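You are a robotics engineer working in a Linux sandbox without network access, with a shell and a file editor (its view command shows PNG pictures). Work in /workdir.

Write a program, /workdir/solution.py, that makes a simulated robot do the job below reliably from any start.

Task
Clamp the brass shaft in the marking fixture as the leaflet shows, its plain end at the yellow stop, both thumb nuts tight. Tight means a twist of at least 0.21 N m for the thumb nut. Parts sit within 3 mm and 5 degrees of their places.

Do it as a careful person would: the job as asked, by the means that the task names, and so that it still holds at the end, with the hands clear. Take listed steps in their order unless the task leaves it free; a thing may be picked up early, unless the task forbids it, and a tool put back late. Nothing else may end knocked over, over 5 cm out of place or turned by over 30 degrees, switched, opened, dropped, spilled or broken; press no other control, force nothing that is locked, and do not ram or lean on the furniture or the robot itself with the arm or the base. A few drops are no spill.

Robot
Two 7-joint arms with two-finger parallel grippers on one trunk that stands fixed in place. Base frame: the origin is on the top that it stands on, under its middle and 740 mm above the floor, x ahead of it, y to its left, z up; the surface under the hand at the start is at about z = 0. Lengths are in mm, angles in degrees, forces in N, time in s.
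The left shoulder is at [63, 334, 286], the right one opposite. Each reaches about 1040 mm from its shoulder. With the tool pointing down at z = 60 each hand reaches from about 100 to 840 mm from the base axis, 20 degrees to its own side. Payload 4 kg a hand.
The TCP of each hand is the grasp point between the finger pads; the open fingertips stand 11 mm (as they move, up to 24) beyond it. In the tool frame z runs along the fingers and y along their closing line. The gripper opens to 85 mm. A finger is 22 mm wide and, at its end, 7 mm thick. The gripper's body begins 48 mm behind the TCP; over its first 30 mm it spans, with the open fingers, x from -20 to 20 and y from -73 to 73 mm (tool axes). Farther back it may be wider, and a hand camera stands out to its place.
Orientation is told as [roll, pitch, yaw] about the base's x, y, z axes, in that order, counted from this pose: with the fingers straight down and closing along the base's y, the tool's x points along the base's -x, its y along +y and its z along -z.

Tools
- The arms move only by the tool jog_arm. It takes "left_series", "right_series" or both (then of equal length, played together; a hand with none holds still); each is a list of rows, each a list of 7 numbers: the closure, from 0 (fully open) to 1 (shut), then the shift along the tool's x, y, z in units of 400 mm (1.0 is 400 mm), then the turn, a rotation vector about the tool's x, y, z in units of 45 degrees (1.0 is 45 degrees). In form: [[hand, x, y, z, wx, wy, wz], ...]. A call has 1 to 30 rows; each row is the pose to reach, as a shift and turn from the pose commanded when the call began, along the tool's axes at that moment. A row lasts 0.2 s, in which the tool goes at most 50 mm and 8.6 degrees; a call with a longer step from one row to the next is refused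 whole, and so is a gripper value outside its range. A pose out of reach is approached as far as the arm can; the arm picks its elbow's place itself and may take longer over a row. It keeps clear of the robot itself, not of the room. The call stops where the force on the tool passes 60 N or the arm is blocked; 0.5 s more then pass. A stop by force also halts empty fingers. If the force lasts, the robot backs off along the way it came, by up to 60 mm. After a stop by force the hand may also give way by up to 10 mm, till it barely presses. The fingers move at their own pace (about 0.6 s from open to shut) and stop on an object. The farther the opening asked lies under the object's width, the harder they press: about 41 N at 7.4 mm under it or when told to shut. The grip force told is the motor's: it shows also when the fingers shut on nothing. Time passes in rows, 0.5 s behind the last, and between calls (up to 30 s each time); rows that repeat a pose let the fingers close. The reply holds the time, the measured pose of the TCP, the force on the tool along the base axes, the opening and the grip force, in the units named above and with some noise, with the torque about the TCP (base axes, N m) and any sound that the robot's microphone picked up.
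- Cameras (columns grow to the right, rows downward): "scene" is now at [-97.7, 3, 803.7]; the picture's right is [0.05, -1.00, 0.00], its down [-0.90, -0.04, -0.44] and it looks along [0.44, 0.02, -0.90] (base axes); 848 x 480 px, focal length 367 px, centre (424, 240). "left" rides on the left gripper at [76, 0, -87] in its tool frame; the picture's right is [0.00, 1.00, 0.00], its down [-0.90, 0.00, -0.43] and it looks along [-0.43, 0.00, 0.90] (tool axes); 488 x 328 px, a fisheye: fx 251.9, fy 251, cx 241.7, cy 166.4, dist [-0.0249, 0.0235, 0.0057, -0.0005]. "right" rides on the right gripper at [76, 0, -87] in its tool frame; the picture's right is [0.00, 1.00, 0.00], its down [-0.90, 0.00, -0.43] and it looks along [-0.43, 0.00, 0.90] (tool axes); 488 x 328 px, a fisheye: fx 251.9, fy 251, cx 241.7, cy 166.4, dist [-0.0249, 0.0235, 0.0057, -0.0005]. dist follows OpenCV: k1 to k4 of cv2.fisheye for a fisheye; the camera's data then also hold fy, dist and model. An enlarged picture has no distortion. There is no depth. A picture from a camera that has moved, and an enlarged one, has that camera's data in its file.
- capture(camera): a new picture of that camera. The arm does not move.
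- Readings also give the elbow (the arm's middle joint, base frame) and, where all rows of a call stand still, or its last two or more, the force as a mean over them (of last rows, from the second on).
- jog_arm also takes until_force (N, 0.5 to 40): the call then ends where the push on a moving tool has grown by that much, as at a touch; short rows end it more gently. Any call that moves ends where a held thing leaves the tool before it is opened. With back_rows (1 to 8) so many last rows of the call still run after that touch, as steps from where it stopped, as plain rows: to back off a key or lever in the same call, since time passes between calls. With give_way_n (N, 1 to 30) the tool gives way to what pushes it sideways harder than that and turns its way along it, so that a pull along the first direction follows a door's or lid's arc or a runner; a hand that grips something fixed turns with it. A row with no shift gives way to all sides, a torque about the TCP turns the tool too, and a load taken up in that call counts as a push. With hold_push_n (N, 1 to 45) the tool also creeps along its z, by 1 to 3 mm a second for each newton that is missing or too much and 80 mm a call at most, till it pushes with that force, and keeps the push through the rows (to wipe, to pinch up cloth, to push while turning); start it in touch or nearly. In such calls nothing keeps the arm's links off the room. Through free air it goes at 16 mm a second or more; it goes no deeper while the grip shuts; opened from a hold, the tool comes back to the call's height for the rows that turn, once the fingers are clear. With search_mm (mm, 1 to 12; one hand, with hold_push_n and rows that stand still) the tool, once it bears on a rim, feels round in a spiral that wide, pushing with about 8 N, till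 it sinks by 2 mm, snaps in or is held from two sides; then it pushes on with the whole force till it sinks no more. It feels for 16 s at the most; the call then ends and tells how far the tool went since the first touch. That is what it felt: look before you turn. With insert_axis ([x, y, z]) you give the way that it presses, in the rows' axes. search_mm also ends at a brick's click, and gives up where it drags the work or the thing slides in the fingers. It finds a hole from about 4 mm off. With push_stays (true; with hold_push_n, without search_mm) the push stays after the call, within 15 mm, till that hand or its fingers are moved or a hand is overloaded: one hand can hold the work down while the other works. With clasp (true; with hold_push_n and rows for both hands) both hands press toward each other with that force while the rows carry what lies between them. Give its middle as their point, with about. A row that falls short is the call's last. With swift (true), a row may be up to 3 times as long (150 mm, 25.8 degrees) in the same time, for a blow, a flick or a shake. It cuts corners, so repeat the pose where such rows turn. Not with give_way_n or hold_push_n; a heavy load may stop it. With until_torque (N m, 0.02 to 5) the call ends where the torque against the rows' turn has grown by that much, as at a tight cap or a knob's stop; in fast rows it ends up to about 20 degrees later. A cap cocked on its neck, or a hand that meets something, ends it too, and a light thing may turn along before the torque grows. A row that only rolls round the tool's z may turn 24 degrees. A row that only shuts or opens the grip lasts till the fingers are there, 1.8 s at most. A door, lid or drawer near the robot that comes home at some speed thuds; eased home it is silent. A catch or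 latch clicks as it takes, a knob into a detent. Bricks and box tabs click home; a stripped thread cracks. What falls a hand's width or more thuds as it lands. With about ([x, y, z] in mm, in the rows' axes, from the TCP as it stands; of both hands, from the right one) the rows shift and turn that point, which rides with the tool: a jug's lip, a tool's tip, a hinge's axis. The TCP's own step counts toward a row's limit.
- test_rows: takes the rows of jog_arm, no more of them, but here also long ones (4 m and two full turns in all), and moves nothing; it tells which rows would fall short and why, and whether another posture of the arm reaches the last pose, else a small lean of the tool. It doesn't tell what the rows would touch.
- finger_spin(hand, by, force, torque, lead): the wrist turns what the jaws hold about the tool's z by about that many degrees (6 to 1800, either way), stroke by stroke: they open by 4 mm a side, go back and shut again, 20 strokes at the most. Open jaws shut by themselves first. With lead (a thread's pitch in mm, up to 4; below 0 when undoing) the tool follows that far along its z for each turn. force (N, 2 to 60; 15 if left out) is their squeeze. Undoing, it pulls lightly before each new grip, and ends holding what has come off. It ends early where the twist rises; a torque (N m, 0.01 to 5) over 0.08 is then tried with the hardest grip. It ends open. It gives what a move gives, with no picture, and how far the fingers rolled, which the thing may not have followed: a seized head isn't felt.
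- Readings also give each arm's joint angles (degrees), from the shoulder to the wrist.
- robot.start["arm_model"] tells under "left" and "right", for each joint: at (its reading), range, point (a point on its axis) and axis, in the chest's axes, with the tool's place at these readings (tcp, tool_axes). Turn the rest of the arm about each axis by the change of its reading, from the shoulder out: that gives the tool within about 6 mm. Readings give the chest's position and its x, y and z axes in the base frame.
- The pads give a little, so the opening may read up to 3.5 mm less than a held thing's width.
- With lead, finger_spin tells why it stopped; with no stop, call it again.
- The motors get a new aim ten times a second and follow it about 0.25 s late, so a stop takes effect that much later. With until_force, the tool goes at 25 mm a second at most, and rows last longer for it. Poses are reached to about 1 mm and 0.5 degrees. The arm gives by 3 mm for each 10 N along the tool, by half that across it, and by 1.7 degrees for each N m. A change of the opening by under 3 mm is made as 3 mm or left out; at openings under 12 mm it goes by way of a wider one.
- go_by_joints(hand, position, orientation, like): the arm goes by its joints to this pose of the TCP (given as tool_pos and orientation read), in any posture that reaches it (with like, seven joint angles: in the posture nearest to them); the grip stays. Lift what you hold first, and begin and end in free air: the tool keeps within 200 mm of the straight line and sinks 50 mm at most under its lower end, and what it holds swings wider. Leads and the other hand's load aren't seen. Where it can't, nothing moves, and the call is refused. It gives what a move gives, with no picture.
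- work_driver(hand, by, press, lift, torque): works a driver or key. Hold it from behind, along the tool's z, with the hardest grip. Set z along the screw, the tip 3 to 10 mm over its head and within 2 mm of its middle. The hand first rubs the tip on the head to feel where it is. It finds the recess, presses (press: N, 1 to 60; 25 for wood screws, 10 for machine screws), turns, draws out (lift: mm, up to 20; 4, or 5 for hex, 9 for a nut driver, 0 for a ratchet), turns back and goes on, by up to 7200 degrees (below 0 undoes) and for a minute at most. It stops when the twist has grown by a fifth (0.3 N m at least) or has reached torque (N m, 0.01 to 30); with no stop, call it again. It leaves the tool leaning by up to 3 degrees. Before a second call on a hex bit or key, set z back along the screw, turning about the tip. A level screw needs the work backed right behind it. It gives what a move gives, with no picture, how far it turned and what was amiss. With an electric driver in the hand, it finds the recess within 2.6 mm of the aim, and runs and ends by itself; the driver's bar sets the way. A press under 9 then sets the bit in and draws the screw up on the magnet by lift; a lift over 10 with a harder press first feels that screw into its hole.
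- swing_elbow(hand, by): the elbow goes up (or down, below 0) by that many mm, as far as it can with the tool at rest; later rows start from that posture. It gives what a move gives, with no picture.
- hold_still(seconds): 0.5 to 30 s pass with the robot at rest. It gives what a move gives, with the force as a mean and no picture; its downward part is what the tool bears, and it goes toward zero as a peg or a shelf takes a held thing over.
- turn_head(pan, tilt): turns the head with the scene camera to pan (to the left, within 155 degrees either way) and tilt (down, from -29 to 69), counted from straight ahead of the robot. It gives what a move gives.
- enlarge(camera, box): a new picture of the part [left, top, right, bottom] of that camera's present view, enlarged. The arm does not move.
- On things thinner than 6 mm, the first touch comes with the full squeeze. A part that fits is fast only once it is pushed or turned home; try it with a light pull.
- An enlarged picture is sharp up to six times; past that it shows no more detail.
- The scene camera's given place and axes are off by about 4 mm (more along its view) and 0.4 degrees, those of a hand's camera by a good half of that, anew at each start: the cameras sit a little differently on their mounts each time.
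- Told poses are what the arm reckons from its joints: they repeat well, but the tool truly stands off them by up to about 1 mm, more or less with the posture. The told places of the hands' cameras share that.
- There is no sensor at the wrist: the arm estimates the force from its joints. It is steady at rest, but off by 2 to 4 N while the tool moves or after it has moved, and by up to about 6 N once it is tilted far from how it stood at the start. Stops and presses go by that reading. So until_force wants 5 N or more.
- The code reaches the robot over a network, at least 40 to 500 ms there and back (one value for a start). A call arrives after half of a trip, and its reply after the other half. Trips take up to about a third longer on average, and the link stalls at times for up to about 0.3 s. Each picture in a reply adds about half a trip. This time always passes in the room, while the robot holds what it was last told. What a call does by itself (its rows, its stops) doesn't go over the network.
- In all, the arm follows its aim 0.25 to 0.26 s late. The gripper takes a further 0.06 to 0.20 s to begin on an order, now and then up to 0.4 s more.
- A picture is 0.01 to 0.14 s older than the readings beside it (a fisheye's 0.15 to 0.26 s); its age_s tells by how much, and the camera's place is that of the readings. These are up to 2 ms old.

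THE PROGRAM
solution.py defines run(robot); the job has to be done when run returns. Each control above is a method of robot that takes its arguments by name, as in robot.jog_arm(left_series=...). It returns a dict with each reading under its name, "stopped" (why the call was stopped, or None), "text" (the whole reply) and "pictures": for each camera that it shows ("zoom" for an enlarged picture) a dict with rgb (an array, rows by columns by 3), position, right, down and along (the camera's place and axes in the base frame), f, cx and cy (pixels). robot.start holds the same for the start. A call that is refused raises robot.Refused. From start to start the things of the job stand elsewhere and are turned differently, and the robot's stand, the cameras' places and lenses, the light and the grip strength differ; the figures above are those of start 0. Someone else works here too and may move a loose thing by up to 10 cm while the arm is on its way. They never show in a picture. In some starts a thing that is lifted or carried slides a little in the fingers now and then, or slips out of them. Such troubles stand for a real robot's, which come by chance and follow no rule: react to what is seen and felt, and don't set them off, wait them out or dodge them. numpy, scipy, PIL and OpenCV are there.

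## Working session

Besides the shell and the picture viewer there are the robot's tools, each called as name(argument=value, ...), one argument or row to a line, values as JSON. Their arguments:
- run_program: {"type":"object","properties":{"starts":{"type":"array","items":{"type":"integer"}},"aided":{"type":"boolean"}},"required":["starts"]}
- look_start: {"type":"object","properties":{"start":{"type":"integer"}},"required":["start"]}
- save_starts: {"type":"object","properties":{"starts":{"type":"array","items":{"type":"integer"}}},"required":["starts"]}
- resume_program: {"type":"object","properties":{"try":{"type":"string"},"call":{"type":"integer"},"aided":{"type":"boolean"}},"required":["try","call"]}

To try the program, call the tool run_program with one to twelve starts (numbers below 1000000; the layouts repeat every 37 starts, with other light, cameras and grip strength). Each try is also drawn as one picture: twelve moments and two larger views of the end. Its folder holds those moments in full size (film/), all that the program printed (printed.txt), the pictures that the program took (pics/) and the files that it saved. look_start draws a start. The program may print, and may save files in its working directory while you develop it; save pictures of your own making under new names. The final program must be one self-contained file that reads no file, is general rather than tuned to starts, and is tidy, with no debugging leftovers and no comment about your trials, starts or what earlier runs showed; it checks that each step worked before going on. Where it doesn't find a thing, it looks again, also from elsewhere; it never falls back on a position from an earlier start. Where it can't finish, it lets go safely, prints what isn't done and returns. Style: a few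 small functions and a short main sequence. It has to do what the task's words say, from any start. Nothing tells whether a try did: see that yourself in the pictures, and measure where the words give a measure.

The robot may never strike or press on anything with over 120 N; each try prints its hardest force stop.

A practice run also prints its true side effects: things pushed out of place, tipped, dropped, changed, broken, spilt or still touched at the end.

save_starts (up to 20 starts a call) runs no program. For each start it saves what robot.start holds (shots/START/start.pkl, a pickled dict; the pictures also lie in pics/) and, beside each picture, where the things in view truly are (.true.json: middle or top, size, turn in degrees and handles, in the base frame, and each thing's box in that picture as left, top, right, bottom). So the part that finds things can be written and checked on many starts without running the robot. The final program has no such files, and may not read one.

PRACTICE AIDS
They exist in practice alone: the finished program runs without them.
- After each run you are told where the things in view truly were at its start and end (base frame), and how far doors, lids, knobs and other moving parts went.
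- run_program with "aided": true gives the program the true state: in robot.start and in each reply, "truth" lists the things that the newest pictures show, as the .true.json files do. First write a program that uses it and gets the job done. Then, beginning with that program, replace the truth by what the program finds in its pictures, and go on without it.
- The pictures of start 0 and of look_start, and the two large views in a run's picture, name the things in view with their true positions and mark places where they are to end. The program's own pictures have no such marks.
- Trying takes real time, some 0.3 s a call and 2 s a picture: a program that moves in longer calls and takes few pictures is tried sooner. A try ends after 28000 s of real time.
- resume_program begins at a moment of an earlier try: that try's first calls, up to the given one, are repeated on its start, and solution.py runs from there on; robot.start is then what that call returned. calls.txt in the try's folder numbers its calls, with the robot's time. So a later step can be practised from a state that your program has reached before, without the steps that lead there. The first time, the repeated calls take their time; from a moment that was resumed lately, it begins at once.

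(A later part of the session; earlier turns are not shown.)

```bash
cd /workdir; cat src/d_things.py; cat dev/debug.py; cat dev/r1.py dev/rp.py dev/lf dev/res dev/build.sh dev/sub.py dev/plan1.py dev/par.sh
```

```text
# ---------------------------------------------------------------- the things of the job

def slab(x, y, low, high):
    return [(x[0], low), (x[1], low), (x[1], high), (x[0], high)], y


def pinned(shape, *xs):
    shape.foot = -0.2
    for x in xs:
        shape.rod([x, 0, -10], [x, 0, 0], 4, (1, None))
        shape.pins += [[x, 0, -depth] for depth in range(2, 10)]
    return shape


def bored(shape, height, radius):
    return shape.hole([0, 0, height], Z, radius).hole([0, 0, 0], -Z, radius)


def plate_shape():
    shape = Shape().prism(*slab((-62.5, 62.5), (-100, 100), -14, 0)).prism(*slab((-62.5, 62.5), (-116.5, 116.5), -18, -14))
    for x, y in itertools.product((-37.5, -12.5, 12.5, 37.5), range(-75, 76, 25)):
        if (x, abs(y)) != (12.5, 50):
            shape.hole([x, y, 0], Z, 4.25)
    for x, y in itertools.product((-45, 45), (-108.5, 108.5)):
        shape.hole([x, y, -13], Z, 4.7)
    return shape.rod([4.5, -50, 0], [4.5, -50, 77], 4, (None, 1)).rod([4.5, 50, 0], [4.5, 50, 77], 4, (None, 1))


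def add_trays(shape):
    shape.prism(*slab((-62.5, 68.5), (156.5, 333.5), -18, -2)).prism(*slab((-75, 55), (-367, -152), -18, -12))
    for y in (-176, -232, -288, -344):
        shape.rod([-50, y, -12], [-50, y, -2.5], 7).rod([-50, y, -2.5], [-50, y, 10], 3.7)
    for y in (-217, -307):
        shape.prism([(5, -12), (35, -12), (35, -1), (20, -12 + 0.1), (5, -1)], (y - 5, y + 5), 0.5, [(0, 3, 4), (1, 2, 3)])
    return shape


PLATE, TRAYS, BOTH = plate_shape(), add_trays(Shape(5)), add_trays(plate_shape())       # from the middle of the plate's top
PLATE_HEIGHT = 18
FLOORS = np.array([(c.min(axis=0), c.max(axis=0)) for c in PLATE.corners[:2] + TRAYS.corners[:2]])
LEAFLET = Shape(10).prism([(0, 0), (193, 0), (96, 265)], (-210, 210))     # from the middle of its front foot


class Kind:
    """A sort of part.

    rests: how it can lie, each a tilt and the span of turns about the vertical that look different;
    faces: where it can be gripped, each a closing axis, a width and the corners of the patch that the pads touch;
    alike: the turn about its own z after which it is the same again (0 if it is round);
    seats: its poses on the plate; offset: from a seat to where the hand is to bring it;
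    entry: how far it sinks from the first touch to there; flips: turns after which its body looks much the same.
    """

    def __init__(self, name, colour, shape, rests, faces, alike, seats, entry, offset=0 * Z, flips=()):
        self.name, self.colour, self.shape, self.faces = name, colour, shape, faces
        self.alike, self.seats, self.entry, self.offset = alike, seats, entry, offset
        body = shape.middle * [1, 1, 0] + Z * shape.pieces[..., 2].max() / 2
        self.flips = [pose(body, turn) @ pose(-body) for turn in (0 * Z, *flips)]
        self.rests, self.poses, shape.paint = [], [], colour if colour in PAINTS else None
        for tilt, span in rests:
            T = pose(turn=tilt) @ pose(-shape.middle)
            self.rests.append(raised(T, -apply(T, shape.pieces)[..., 2].min()))
            self.poses += [pose(turn=Z * a) @ self.rests[-1] for a in np.arange(0, span, 200 / shape.size)]

    def levelled(self, T, leeway):
        """The pose, set level about the part's middle if it nearly is; small parts may be off by more."""
        ups = [s * axis for axis in T[:3, :3].T for s in (1, -1)] if self.alike else [
            T[:3, 2], -T[:3, 2], unit(Z - T[:3, 2] * T[2, 2])]
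        up, middle = max(ups, key=lambda way: way[2]), apply(T, self.shape.middle)
        tilt = angle(up, Z)
        return pose(middle, unit(np.cross(up, Z)) * tilt) @ pose(-middle) @ T if tilt < leeway / self.shape.size ** 1.1 else T

    def tilt(self, T):
        """By how much the part must be tipped to stand as in its seat."""
        return abs(angle(T[:3, 2], Z) - angle(self.seats[0][:3, 2], Z))

    def misfit(self, T, seat):
        """How far the pose is from the seat, in shares of what is allowed (3 mm, 5 degrees)."""
        turn = turns(self.twins(T), seat).min() if self.alike else angle(T[:3, 2], seat[:3, 2])
        return max(dist(apply(T, self.shape.middle), apply(seat, self.shape.middle)) / 3, turn / 5)

    def twins(self, T):
        """The poses that can't be told from this one; of a round part, some with a level y axis."""
        if not self.alike:
            T = frame(T[:3, 3], np.cross(Z, T[:3, 2]) if abs(T[2, 2]) < 0.9999 else Y, T[:3, 2])
        return np.array([T @ pose(turn=Z * a) for a in range(0, 360, self.alike or 15)])


def pair(x, z):
    return [pose([x, y, z]) for y in (-50, 50)]


UP, OVER, SIDE, END = (0, 0, 0), (180, 0, 0), (90, 0, 0), (0, 90, 0)
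BLOCK_RESTS = [(UP, 180), (SIDE, 360), (END, 360), (OVER, 180)]
VEE_OUTLINE = [(-20, 0), (20, 0), (20, 30.5), (16, 30.5), (0, 14.5), (-16, 30.5), (-20, 30.5)]

STOP = Kind("end stop", "yellow", pinned(Shape().prism(*slab((-20, 20), (-10, 10), 0, 40.5), 1.0), -12.5, 12.5), BLOCK_RESTS,
            [(X, 40, (0, -9, 1), (0, 9, 39.5)), (Y, 20, (-19, 0, 1), (19, 0, 39.5))], 180, [pose([-25, -75, 0])], 10,
            flips=[90 * Y, 180 * Y, 270 * Y])
VEE = Kind("vee block", "blue", pinned(Shape().prism(VEE_OUTLINE, (-10, 10), 0.7, [(0, 1, 2, 3, 4), (0, 1, 4, 5, 6)]), -12.5, 12.5),
           BLOCK_RESTS, [(X, 40, (0, -9.5, 1), (0, 9.5, 30)), (Y, 20, (-19, 0, 1), (19, 0, 17))], 180, pair(-25, 0), 10,
           flips=[180 * X])
POST = Kind("heel post", "black", pinned(Shape(1.5).rod([0, 0, 0], [0, 0, 43.5], 9, (1, 1)), 0), [(UP, 1), (SIDE, 360), (OVER, 1)],
            [(Y, 18, (0, 0, 1), (0, 0, 42.5))], 0, pair(37.5, 0), 10, flips=[180 * X])
SHAFT = Kind("shaft", "yellow", Shape().rod([0, 0, 0], [0, 0, 127], 11.85, (1, 1)).rod([0, 0, 127], [0, 0, 147], 7.3, (None, 1)),
             [(SIDE, 360)], [(Y, 24, (0, 0, 58), (0, 0, 78))], 0, [pose([-25, -65.7, 31.5], -90 * X)], 21, offset=5.2 * Y)
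STRAP = Kind("strap", "red", bored(Shape().prism([(-38, 0), (43, 0), (43, 15), (-20, 15), (-38, 6)], (-11, 11)), 15, 5),
             [(UP, 360), (SIDE, 360), ((-90, 0, 0), 360), (OVER, 360)],
             [(Y, 22, (-20, 0, 0.5), (30, 0, 14.5)), (Z, 15, (-20, -10.5, 7.5), (30, 10.5, 7.5))], 360, pair(4.5, 43.5), 33.5,
             flips=180 * np.eye(3))
WASHER = Kind("washer", "grey", bored(Shape(1.2).rod([0, 0, 0], [0, 0, 5], 11, (0.3, 0.3)), 5, 4.9), [(UP, 1), ((25, 0, 0), 360)],
              [(Y, 22, (0, 0, 0.3), (0, 0, 4.7))], 0, pair(4.5, 58.5), 10.5, offset=8 * Z)
NUT = Kind("thumb nut", "black", bored(Shape(1.2, 3.9).rod([0, 0, 4], [0, 0, 15], 14.3, (1, 1)).rod([0, 0, 0], [0, 0, 4], 9, (0.3, None)), 15, 5),
           [(UP, 1), (SIDE, 360), (OVER, 1), ((25, 0, 0), 360)], [(Y, 27, (0, 0, 4.5), (0, 0, 14.5))], 0, pair(4.5, 63.5), 13.5, flips=[180 * X])
KINDS = [STOP, VEE, POST, SHAFT, STRAP, WASHER, NUT]        # in the leaflet's order


# ---------------------------------------------------------------- finding things

SURE, LIKELY = 0.6, 0.38      # scores


def outline_scores(view, shape, T, anchor, spots):
    """How well the shape's outline would lie on edges with its anchor moved to each of these pixels."""
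    _, u, normals, weights = (a[::max(1, len(a) // 70)] for a in view.expect(shape, T, anywhere=True))
    return view.edges_at(u - view.project(anchor), normals, spots) @ np.float32(weights / weights.sum())


def spots_of(view, colour, half, gap):
    """Pixels, about a gap apart, round which a square of this half width (mm) mostly has the colour."""
    grain = view.T[2, 3] / view.f
    stride, side = max(1, round(gap / grain)), 2 * round(half / grain) + 1
    maybe, sure = (cv2.blur(f(view.colours[colour]), (side, side))[::stride, ::stride] for f in (np.ceil, np.floor))
    return np.argwhere((maybe > 0.5) & (sure > 0.1))[:, ::-1] * stride


def find_plate(view):
    """The plate's pose; the trays beside it tell its two ends apart."""
    spots = spots_of(view, "grey", 50, 2)
    guesses = []
    for turn in range(-90, 90, 2):
        T = pose([*view.on_level(np.median(spots, axis=0), PLATE_HEIGHT)], Z * turn)
        scores = outline_scores(view, PLATE, T, T[:3, 3], spots)
        guesses.append((scores.max(), turn, *view.on_level(spots[scores.argmax()], PLATE_HEIGHT)))
    fits = [fit([view], PLATE, pose(at, Z * (turn + half)), [10, 10, 0.1, 0.1, 0.1, 5], (6, 4, 3, 2, 1))
            for _, turn, *at in sorted(guesses)[-4:] for half in (0, 180)]
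    return max(fits, key=lambda T: agreement(view, BOTH, T))


def find_mat(view):
    """The corners of the green mat."""
    green = cv2.morphologyEx(view.colours["green"].astype(np.uint8), cv2.MORPH_OPEN, np.ones((41, 41)))
    return view.on_level(cv2.convexHull(cv2.findNonZero(green))[:, 0], 0)[:, :2]


def on_mat(mat, places, margin=0.0):
    planes = ConvexHull(mat).equations
    return (places[..., :2] @ planes[:, :2].T + planes[:, 2] < -margin).all(axis=-1)


def find_leaflet(view, plate, mat):
    """The pose of the leaflet that stands behind the plate, from the two corners of its foot."""
    paper = cv2.morphologyEx(np.uint8(view.colours["grey"] > 0), cv2.MORPH_OPEN, np.ones((7, 7)))
    pixels = np.argwhere(paper[::2, ::2]) * 2
    patch = cv2.connectedComponents(cv2.dilate(paper, np.ones((13, 13))))[1][tuple(pixels.T)]
    places = view.on_level(pixels[:, ::-1], 0)
    x, y, _ = apply(inv(plate), places).T
    behind = on_mat(mat, places, 10) & view.shows(places) & (x > 110)
    behind &= patch == np.bincount(patch[behind]).argmax()
    left, right = (places[np.argmax(np.where(behind, side * y - 1.5 * x, -1e6))] for side in (1, -1))
    return fit([view], LEAFLET, frame((left + right) / 2, left - right, Z), [10, 10, 0.1, 0.1, 0.1, 3], (10, 6, 4, 2))


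def search(view, kind, ground, wanted):
    """Poses, with their scores, at which the picture shows parts of this kind; wanted picks the places to search."""
    spots = spots_of(view, kind.colour, 7, 1.5)
    spots = spots[wanted(view.on_level(spots, 15))]
    spots = spots[view.shows(view.on_level(spots, 22))]
    if not len(spots):
        return []
    places = view.on_level(spots, 15)
    scores = np.zeros((len(kind.poses), len(spots)), np.float32)

    def put(rest, spot):
        height = apply(rest, kind.shape.middle)[2]
        level = ground(view.on_level(spot, height + 8))
        return pose(view.on_level(spot, level + height) - Z * height) @ rest
    cells = np.unique((places[:, :2] - places[:, :2].min(axis=0)) // (view.T[2, 3] / 7), axis=0, return_inverse=True)[1].ravel()
    for cell, (i, rest) in itertools.product(np.unique(cells), enumerate(kind.poses)):
        T = put(rest, spots[cells == cell].mean(axis=0))
        scores[i, cells == cell] = outline_scores(view, kind.shape, T, apply(T, kind.shape.middle), spots[cells == cell])
    found = []
    while len(found) < 10 and scores.max() > 0.3 and sum(score > SURE for score, _ in found) <= len(kind.seats):
        away = dist(places, places[scores.max(axis=0).argmax()])
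        near = np.where(away < 0.7 * kind.shape.size, scores, 0)
        tried = []
        for i in np.argsort(-near.max(axis=1)):
            alike = [j for j in tried if kind.poses[i][2, :3] @ kind.poses[j][2, :3] > 0.999]
            if len(alike) < 2 and all(abs(turn_of(kind.poses[i] @ inv(kind.poses[j]))[2]) > 40 for j in alike):
                tried.append(i)
        fits = [fit([view], kind.shape, put(kind.poses[i], spots[near[i].argmax()]), [5, 5, 5, 4, 4, 10], (4, 3, 3, 2, 2, 1, 1))
                for i in tried if near[i].max() > 0.7 * near.max()]
        T = max(fits, key=lambda T: belief(view, kind, T))
        fits = [T, fit([view], kind.shape, T, [12, 12, 12, 4, 4, 10], (2, 2, 1, 1))] if view.T[2, 3] < 350 else [T]      # it may lie on another
        found.append(max(((belief(view, kind, T), T) for T in fits), key=lambda f: f[0]))
        scores[:, away < max(13, 0.7 * kind.shape.size)] = 0
    return found


def belief(view, kind, T):
    """How well the picture bears out a part at this pose; what is mostly out of sight or lies oddly counts for less."""
    edges, share = agreement(view, kind.shape, T), view.share(kind.shape, T)
    maybe, sure, beyond = view.filling(kind.shape, T, kind.colour)
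    credit = max(0, edges - 0.55)       # a clear outline makes up for colours that are lost in the gloss
    filled = min(1, (maybe + credit / 2) / 0.85) ** 2 * min(1, (sure + credit) / 0.25)
    score = edges * filled if kind is WASHER else (0.3 + 0.7 * edges) * filled * (1 - beyond)
    if kind.shape.pins:     # they tell which way up it is, and can't be sunk in the mat
        score *= 1 + 0.15 * view.steel(kind.shape, T) - np.clip(-0.03 * (apply(T, kind.shape.pieces)[..., 2].min() + 4), 0, 0.15)
    return score * min(1, share / 0.6) * (1 if T[2, 2] > 0.98 or kind is SHAFT else 0.94)


# ---- development wrapper (not part of the final program)
import pickle, time, traceback, builtins, os
np.set_printoptions(suppress=True, linewidth=200, precision=1)
LOG=open('log.txt','a'); STATE={'n':0,'t0':time.time(),'clock':0,'calls':0}; VIEWS=[]
def say(*a):
    LOG.write(f"[{STATE['clock']:.0f}s c{STATE['calls']}] "+' '.join(str(x) for x in a)+'\n'); LOG.flush()
def p6(T): return '('+' '.join(f'{v:.1f}' for v in T[:3,3])+' | '+' '.join(f'{v:.1f}' for v in turn_of(T))+')'
def pp(p): return f"{p.kind.name.split()[-1]}({' '.join(f'{v:.1f}' for v in p.middle)} T{angle(p.T[:3,2],Z):.0f} s{p.score:.2f})"
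def draw(view,items,name):
    im=np.ascontiguousarray((view.rgb[:,:,::-1]*255).astype(np.uint8)); keep=view.things
    for sh,T in items:
        view.things=view.robot+[t for t in keep if t[0] is not sh]
        _,u,_,w=view.expect(sh,T)
        for p,ww in list(zip(u,w))[::2]: cv2.circle(im,tuple(np.round(p*8).astype(int)),6,(255,0,255) if ww==w.max() else (255,255,0),-1,cv2.LINE_AA,3)
    view.things=keep; STATE['n']+=1; name=f"v{STATE['n']:03d}_{name}"; cv2.putText(im,name,(3,14),0,.5,(0,255,255),1); cv2.imwrite(name+'.jpg',im,[1,90]); return name
def wrap(cls,name,before=None,after=None):
    f=getattr(cls,name)
    def g(self,*a,**k):
        b=before(self,*a,**k) if before else None
        r=f(self,*a,**k)
        if after: after(self,r,b,*a,**k)
        return r
    setattr(cls,name,g)
def dump_view(v): return dict(rgb=(v.rgb*255+.5).astype(np.uint8),f=v.f,centre=v.centre,told=v.T,T=v.T)
def dump_bench(B): return dict(plate=B.plate,mat=B.mat,leaflet=B.leaflet,parts=[(KINDS.index(p.kind),p.T,p.score,p.seat) for p in B.parts])
def record(name,view,**k):
    J=STATE['job']; pickle.dump(dict(view=dump_view(view),arms=[(a.q,a.T,a.width) for a in J.arms],truth=STATE.get('truth'),**k),open(name+'.pkl','wb'))
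def after_spot(B,r,b,view,kinds,*near):
    n=draw(view,[p.thing for p in B.parts],'spot'); record(n,view,before=b,after=dump_bench(B),kinds=[KINDS.index(k) for k in kinds],near=near)
    say(n,' '.join(pp(p) for p in B.parts if p.eye==view.eye),'lack',[k.name for k in B.lacking()])
wrap(Bench,'spot',lambda B,*a:dump_bench(B),after_spot)
def after_look(J,v,b,*a): STATE['view']=v
wrap(Scout,'look',None,after_look)
wrap(Scout,'overview',lambda J:STATE.update(job=J))
wrap(Scout,'gauge',None,lambda J,r,b,arm:say('cal',arm.side,'mount',p6(arm.mount)))
wrap(Scout,'measure_plate',None,lambda J,r,b:say('plate',p6(J.bench.plate)))
def tr(p):
    T=[t for t in STATE.get('truth') or [] if p.kind.name.split()[-1] in t['name']]
    t=min(T,key=lambda t:dist(t['centre'],p.middle)) if T else None
    return f"TRUE{np.array(t['centre'])-p.middle}T{t['tilt']}" if t else ''
def pm(m): return f"{pp(m.part)} {'seat' if m.seat is not None else 'ASIDE'} {m.arm.side} w{m.width} c{m.cost:.1f} L{angle((m.start@m.grasp)[:3,2],-Z):.0f}/{angle((m.goal@m.grasp)[:3,2],-Z):.0f}"
wrap(Planner,'next_move',None,lambda P,m,b,*a:say('plan',pm(m),tr(m.part)))
_ch=Fitter.check_hold
def check_hold(J,*a):
    m=J.held; P0=J.bench.plate; before=dump_bench(J.bench)
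    try: return _ch(J,*a)
    finally:
        v=STATE['view']; n=draw(v,[m.part.thing,(PLATE,J.bench.plate)],'hold'); record(n,v,before=before,grasp=m.grasp,kind=KINDS.index(m.part.kind),side=m.arm.side,T=m.part.T,width=m.width)
        mid=pose(apply(inv(m.grasp),m.part.kind.shape.middle)); v.things=v.robot+J.bench.fixed()
        say(n,'slip',p6(inv(mid)@inv(m.arm.T)@m.part.T@m.grasp@mid),f'a{agreement(v,m.part.kind.shape,m.part.T):.2f} w{m.arm.width}','plate',p6(inv(P0)@J.bench.plate),pm(J.held) if J.held else None,tr(m.part))
Fitter.check_hold=check_hold
wrap(Arm,'touch',lambda A,*a:(0,A.T[:3,3],A.force),lambda A,r,b,s,*a,**k:say('touch',f'left {r:.1f}','moved',A.T[:3,3]-b[1],'dF',A.force-b[2]) if r>1 or a[0]<3 else 0)
wrap(Arm,'feel',lambda A:A.T[:3,3],lambda A,r,b:say('FEEL moved',A.T[:3,3]-b))
wrap(Arm,'settle',lambda A,g:STATE['calls'],lambda A,r,b,g:say('settle',STATE['calls']-b,(A.T-g)[:3,3],f'{turns(A.T,g):.1f}'))
wrap(Arm,'set_opening',lambda A,o:(A.opening,A.T[:3,3],A.force),lambda A,r,b,o:say('  grip',b[0],'->',o,'w',A.width,'moved',A.T[:3,3]-b[1],'dF',A.force-b[2]) if o<b[0] and b[0]<70 and A.width>o+2 else 0)
wrap(Fitter,'take',None,lambda J,r,b,m:say('took w',m.arm.width))
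wrap(Fitter,'release',None,lambda J,r,b,m:say('confirm',pp(m.part),'SEATED' if m.part.seat is not None else 'loose',p6(inv(m.goal)@m.part.T) if m.part.seat is None else '',tr(m.part)))
_go=Arm.go
def go(A,path):
    T0,q0=A.T,A.q
    try: _go(A,path)
    except Trouble: say('NOGO from',p6(T0),q0,'to',p6(path[-1]),len(path),'at',p6(A.T),A.q); raise
Arm.go=go
wrap(Scout,'survey',None,lambda J,r,b,*a:say('surveyed; leaflet',p6(J.bench.leaflet),[t['centre'] for t in STATE.get('truth') or [] if 'leaf' in t['name']]))
class Spy:
    def __init__(s,robot):
        s.robot=robot; s.start=robot.start; s.Refused=robot.Refused; STATE['truth']=robot.start.get('truth')
        pickle.dump({k:v for k,v in robot.start.items() if k!='pictures'},open('start.pkl','wb'))
    def __getattr__(s,name):
        def call(**k):
            STATE['calls']+=1; r=getattr(s.robot,name)(**k); STATE['clock']=r.get('clock',STATE['clock'])
            if r.get('truth'): STATE['truth']=r['truth']
            extra=[l for l in r['text'].splitlines() if not re.match(r'(clock|left_|right_|chest|head pan)',l)]
            extra=[l for l in extra if not re.search('joints allow|stops so far|^stopped',l)]
            if name=='test_rows':
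                if 'fall short' in r['text']: say('TEST',r['text'][:230])
                return r
            if name in('finger_spin','go_by_joints') or 'search_mm' in k or r.get('stopped') and 'as much as was asked' not in r['stopped'] or 'sound' in r['text']: say(name,'stopped:',r.get('stopped'),'|',' '.join(extra)[:600],r.get('left_tool_pos'),r.get('right_tool_pos'))
            return r
        return call
import re
_run=run
def print(*a):
    say('PRINT',*a); builtins.print(*a); STATE['troubles']=STATE.get('troubles',0)+1
    if STATE['troubles']==globals().get('MAXT',10): raise KeyError('too many troubles')
class Far:
    T=pose([0,0,2000]); eye=(0,0,2000)
    def grain(s,p): return 1.0
_fill=fill
def fill(J,kind,seat,*a):
    if J.bench.filled(seat): return
    start={k:v for k,v in J.robot.start.items()}
    pickle.dump(dict(start=start,bench=dump_bench(J.bench),arms=[(a.mount,a.opening) for a in J.arms]),open(f"state_c{STATE['calls']}.pkl",'wb'))
    say('FILL',kind.name); _fill(J,kind,seat,*a)
def resumed(J,robot):
    S=pickle.load(open(RESUME,'rb')); now=robot.start; robot.start=S['start']; J.robot=robot; J.held=None; J.arms=Arm(robot,'left'),Arm(robot,'right'); STATE['job']=J
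    for a,(m,o) in zip(J.arms,S['arms']): a.mount,a.opening=m,o; a.note(now)
    B=J.bench=Bench.__new__(Bench); b=S['bench']; B.plate,B.mat,B.leaflet,B.parts=b['plate'],b['mat'],b['leaflet'],[]
    for k,T,sc,seat in b['parts']:
        p=Part(KINDS[k],T,sc,Far()); p.seat=None if seat is None else min(KINDS[k].seats,key=lambda s:np.abs(s-seat).sum()); B.parts.append(p)
    B.last_view=Far(); J.planner=Planner(B,J.arms); STATE['calls']=int(RESUME.split('_c')[-1][:-4]); pickle.dump({k:v for k,v in robot.start.items() if k!='pictures'},open('start.pkl','wb'))
    J.get_ready=lambda:0
RESUME=globals().get('RESUME')
if RESUME: Fitter.__init__=resumed
def run(robot):
    try: _run(Spy(robot))
    except Exception: say(traceback.format_exc()); builtins.print('CRASH',traceback.format_exc()[-300:])
from rp import *
np.set_printoptions(precision=1)
def why(P,arm,goal,held=None):
    room,(pieces,pads)=P.room([held.part] if held else ()),hand(arm.opening,arm.opening)
    if held:
        load = apply(inv(held.grasp), held.part.kind.shape.pieces)
        pieces, pads = np.vstack([pieces, load]), np.r_[pads, np.zeros(len(load))]
    ends = (arm.T, arm.q), (goal, arm.posture(goal)[0])
    a, b = (arm.polar(*end) for end in ends); print(a.round(),b.round(),arm.q,arm.posture(goal))
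    def margin(*tools): return min(10, *(dist(T[:2, 3], end[:2, 3]) / 6 - 1 for T in tools for end in (arm.T, goal)))
    upright = [arm.polar(frame(T[:3, 3], T[:3, 1], -Z), q) for T, q in ends]
    for (n,vias), height in itertools.product(enumerate([[], upright] + [[[r, c[1], 0, 0, 0, c[5]] for c in (a, b)] for r in (340, 270)]),(0, 210, 330)):
        stops = [a, *(np.r_[c[:2], max(c[2], height, min(a[2], b[2])), c[3:]] for c in (a, *vias, b)), b]
        legs=[arm.arc(*two) for two in itertools.pairwise(stops)]
        path,across=sum(legs,[]),slice(len(legs[0])-1,1-len(legs[-1]) or None)
        g=[room.gaps(np.hstack([apply(A, pieces), apply(B, pieces)]) - 6 * Z, pads + margin(A, B))[0] for A, B in itertools.pairwise(path[across])]
        post=arm.track(arm.q,path); other=[o for o in P.arms if o is not arm][0]
        k=next((k for k in range(1,len(path)+1) if not arm.track(arm.q,path[:k])),None) if not post else None
        print(n,height,'gap',round(min(g),1),np.argmin(g),len(g),path[across][np.argmin(g)][:3,3].round(),'track',bool(post),(k,len(path),(arm.track(arm.q,path[:k-1]) or [0])[-1]) if k else '',post and [(i,round(gap_between(arm.limbs(q),other.parked)),round(room.gaps(arm.limbs(q)[7:15,None,:3],arm.limbs(q)[7:15,3]+2.5)[0])) for i,q in enumerate(post[across]) if not P.forearm_clear(arm,q,room,2)][:4])
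def state(r,n):
    D,arms,v=rec(r,n); B=bench_of(D.get('after') or D['before']); return D,B,arms,Planner(B,arms)
"""replay helpers for recorded views"""
from lib import *
from montage import montage
def p6(T): return '('+' '.join(f'{v:.1f}' for v in T[:3,3])+' | '+' '.join(f'{v:.1f}' for v in turn_of(T))+')'
def pp(p): return f"{p.kind.name.split()[-1]}({' '.join(f'{v:.1f}' for v in p.middle)} T{angle(p.T[:3,2],Z):.0f} s{p.score:.2f})"
def rundir(r): return glob.glob(f'/workdir/runs/*{r}')[0] if isinstance(r,str) else glob.glob(f'/workdir/runs/{r:03d}_*')[0]
def rec(r,n):
    d=rundir(r); D=pickle.load(open(glob.glob(f'{d}/v{n:03d}_*.pkl')[0],'rb'))
    class R: start=pickle.load(open(d+'/start.pkl','rb'))
    arms=Arm(R,'left'),Arm(R,'right')
    for a,(q,T,w) in zip(arms,D['arms']): a.q,a.T,a.width,a.opening=q,T,w,round(w)
    V=D['view']; t=V['told']
    v=View(dict(rgb=V['rgb'],f=V['f'],cx=V['centre'][0]+.5,cy=V['centre'][1]+.5,position=t[:3,3],down=t[:3,1],along=t[:3,2]),[(TRUNK,np.eye(4))]+[t for a in arms for t in a.in_the_way()]); v.T=V['T']
    for a in arms: a.can_follow=lambda path:True
    return D,arms,v
class Far:
    T=pose([0,0,2000]); eye=(0,0,2000)
    def grain(s,p): return 1.0
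def bench_of(b):
    B=Bench.__new__(Bench); B.plate,B.mat,B.leaflet=b['plate'],b['mat'],b['leaflet']; B.parts=[]; B.last_view=Far()
    for k,T,sc,seat in b['parts']:
        p=Part(KINDS[k],T,sc,Far()); p.seat=None if seat is None else min(KINDS[k].seats,key=lambda s:np.abs(s-seat).sum()); B.parts.append(p)
    return B
#!/bin/bash
# lf run firstcall lastcall [width] [grep -v pattern]
sed -E 's/plate \(0.0 0.0 0.0 \| 0.0 0.0 0.0\) //; s/ lack \[\]//; s/^\[([0-9]+)s c([0-9]+)\]/c\2/; s/-0\.0/0/g; s/ 0\.0/ 0/g; s/  +/ /g; s/\(1 is at the shoulder\)//; s/; the commanded pose is now the measured one//; s/hand would fall short//' /workdir/runs/$1/log.txt | awk -v a=$2 -v b=$3 '{n=substr($1,2)+0} /^c[0-9]/ && n>=a && n<=b' | grep -v -E " settle | grip |took w|go_by_joints stopped: None|_spot *$|${5:-XXXX}" | cut -c1-${4:-200}
#!/bin/bash
# res rundir call [extra.py] : build for a resumed run
echo "RESUME='/workdir/runs/$1/state_c$2.pkl'" > /tmp/resume.py; /workdir/dev/build.sh "src/z_main.py /tmp/resume.py dev/debug.py $3"
#!/bin/bash
cd /workdir; cat src/[a-y]_*.py $1 > solution.py; python3 -m py_compile solution.py && wc -l solution.py
import glob
def path(f):
    if f.startswith('/'): return f
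    return '/workdir/'+f if '/' in f else glob.glob(f'/workdir/src/{f}_*.py')[0]
def sub(f,a,b):
    f=path(f); s=open(f).read(); assert s.count(a)==1,(f,a,s.count(a)); open(f,'w').write(s.replace(a,b))
def between(f,a,b,new):
    """replace from the start of a up to (not including) b"""
    f=path(f); s=open(f).read(); assert s.count(a)==1,(f,a,s.count(a)); i=s.index(a); j=s.index(b,i+len(a)) if b else len(s); open(f,'w').write(s[:i]+new+s[j:])
from rp import *
RUNS={int(d.split('start')[1]):d for d in glob.glob('/workdir/runs/01[012]_*')}
def bench(s):
    B=Bench.__new__(Bench); B.plate,B.mat,B.leaflet,ps=pickle.load(open(f'/workdir/dev/benches/bench{s}.pkl','rb')); B.parts=[Part(KINDS[k],T,sc,Far()) for k,T,sc in ps]
    for p in B.parts:      # level and ground them
        p.T=p.kind.levelled(p.T,400); c=apply(p.T,p.kind.shape.pieces); g=(c[...,2]-B.ground(c)).min()
        if -7<g<5: p.T=raised(p.T,-g)
    return B
def arms_for(s):
    class R: start=pickle.load(open(RUNS[s]+'/log.pkl','rb'))['start']
    arms=Arm(R,'left'),Arm(R,'right')
    for a in arms: a.T=a.parking; a.q=a.posture(a.T)[0]
    return arms
def sim(s):
    B=bench(s); P=Planner(B,arms_for(s)); out=[]
    for kind in KINDS:
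        for seat in kind.seats:
            for n in range(5):
                t0=time.time()
                try: m=P.next_move(kind,seat)
                except Trouble as e: out.append(f'!!{kind.name}'+''.join(pp(p) for p in B.loose() if p.kind is kind)); break
                lean=[angle((T@m.grasp)[:3,2],-Z) for T in (m.start,m.goal)]
                if m.seat is None or m.cost>5 or max(lean)>20: out.append(f"{m.part.kind.name.split()[-1]}{'' if m.seat is not None else f'>T{angle(m.start[:3,2],Z):.0f}-{angle(m.goal[:3,2],Z):.0f}'}:{m.arm.side[0]}{m.width} c{m.cost:.1f} L{lean[0]:.0f}/{lean[1]:.0f}")
                m.part.T,m.part.seat=(m.goal if m.seat is None else B.plate@m.seat),m.seat
                if m.seat is not None: break
            else: out.append('!!LOOP')
    return out
if __name__=='__main__':
    for s in map(int,sys.argv[1:]): print(s,' | '.join(sim(s)),flush=True)
#!/bin/bash
# par.sh script args... : splits the args over two processes
cd /workdir/dev; s=$1; shift; a=(); b=(); i=0
for x in "$@"; do if ((i++ % 2)); then b+=($x); else a+=($x); fi; done
./py $s "${a[@]}" > /tmp/o1 2>&1 & ./py $s "${b[@]}" > /tmp/o2 2>&1; wait; cat /tmp/o1 /tmp/o2
```

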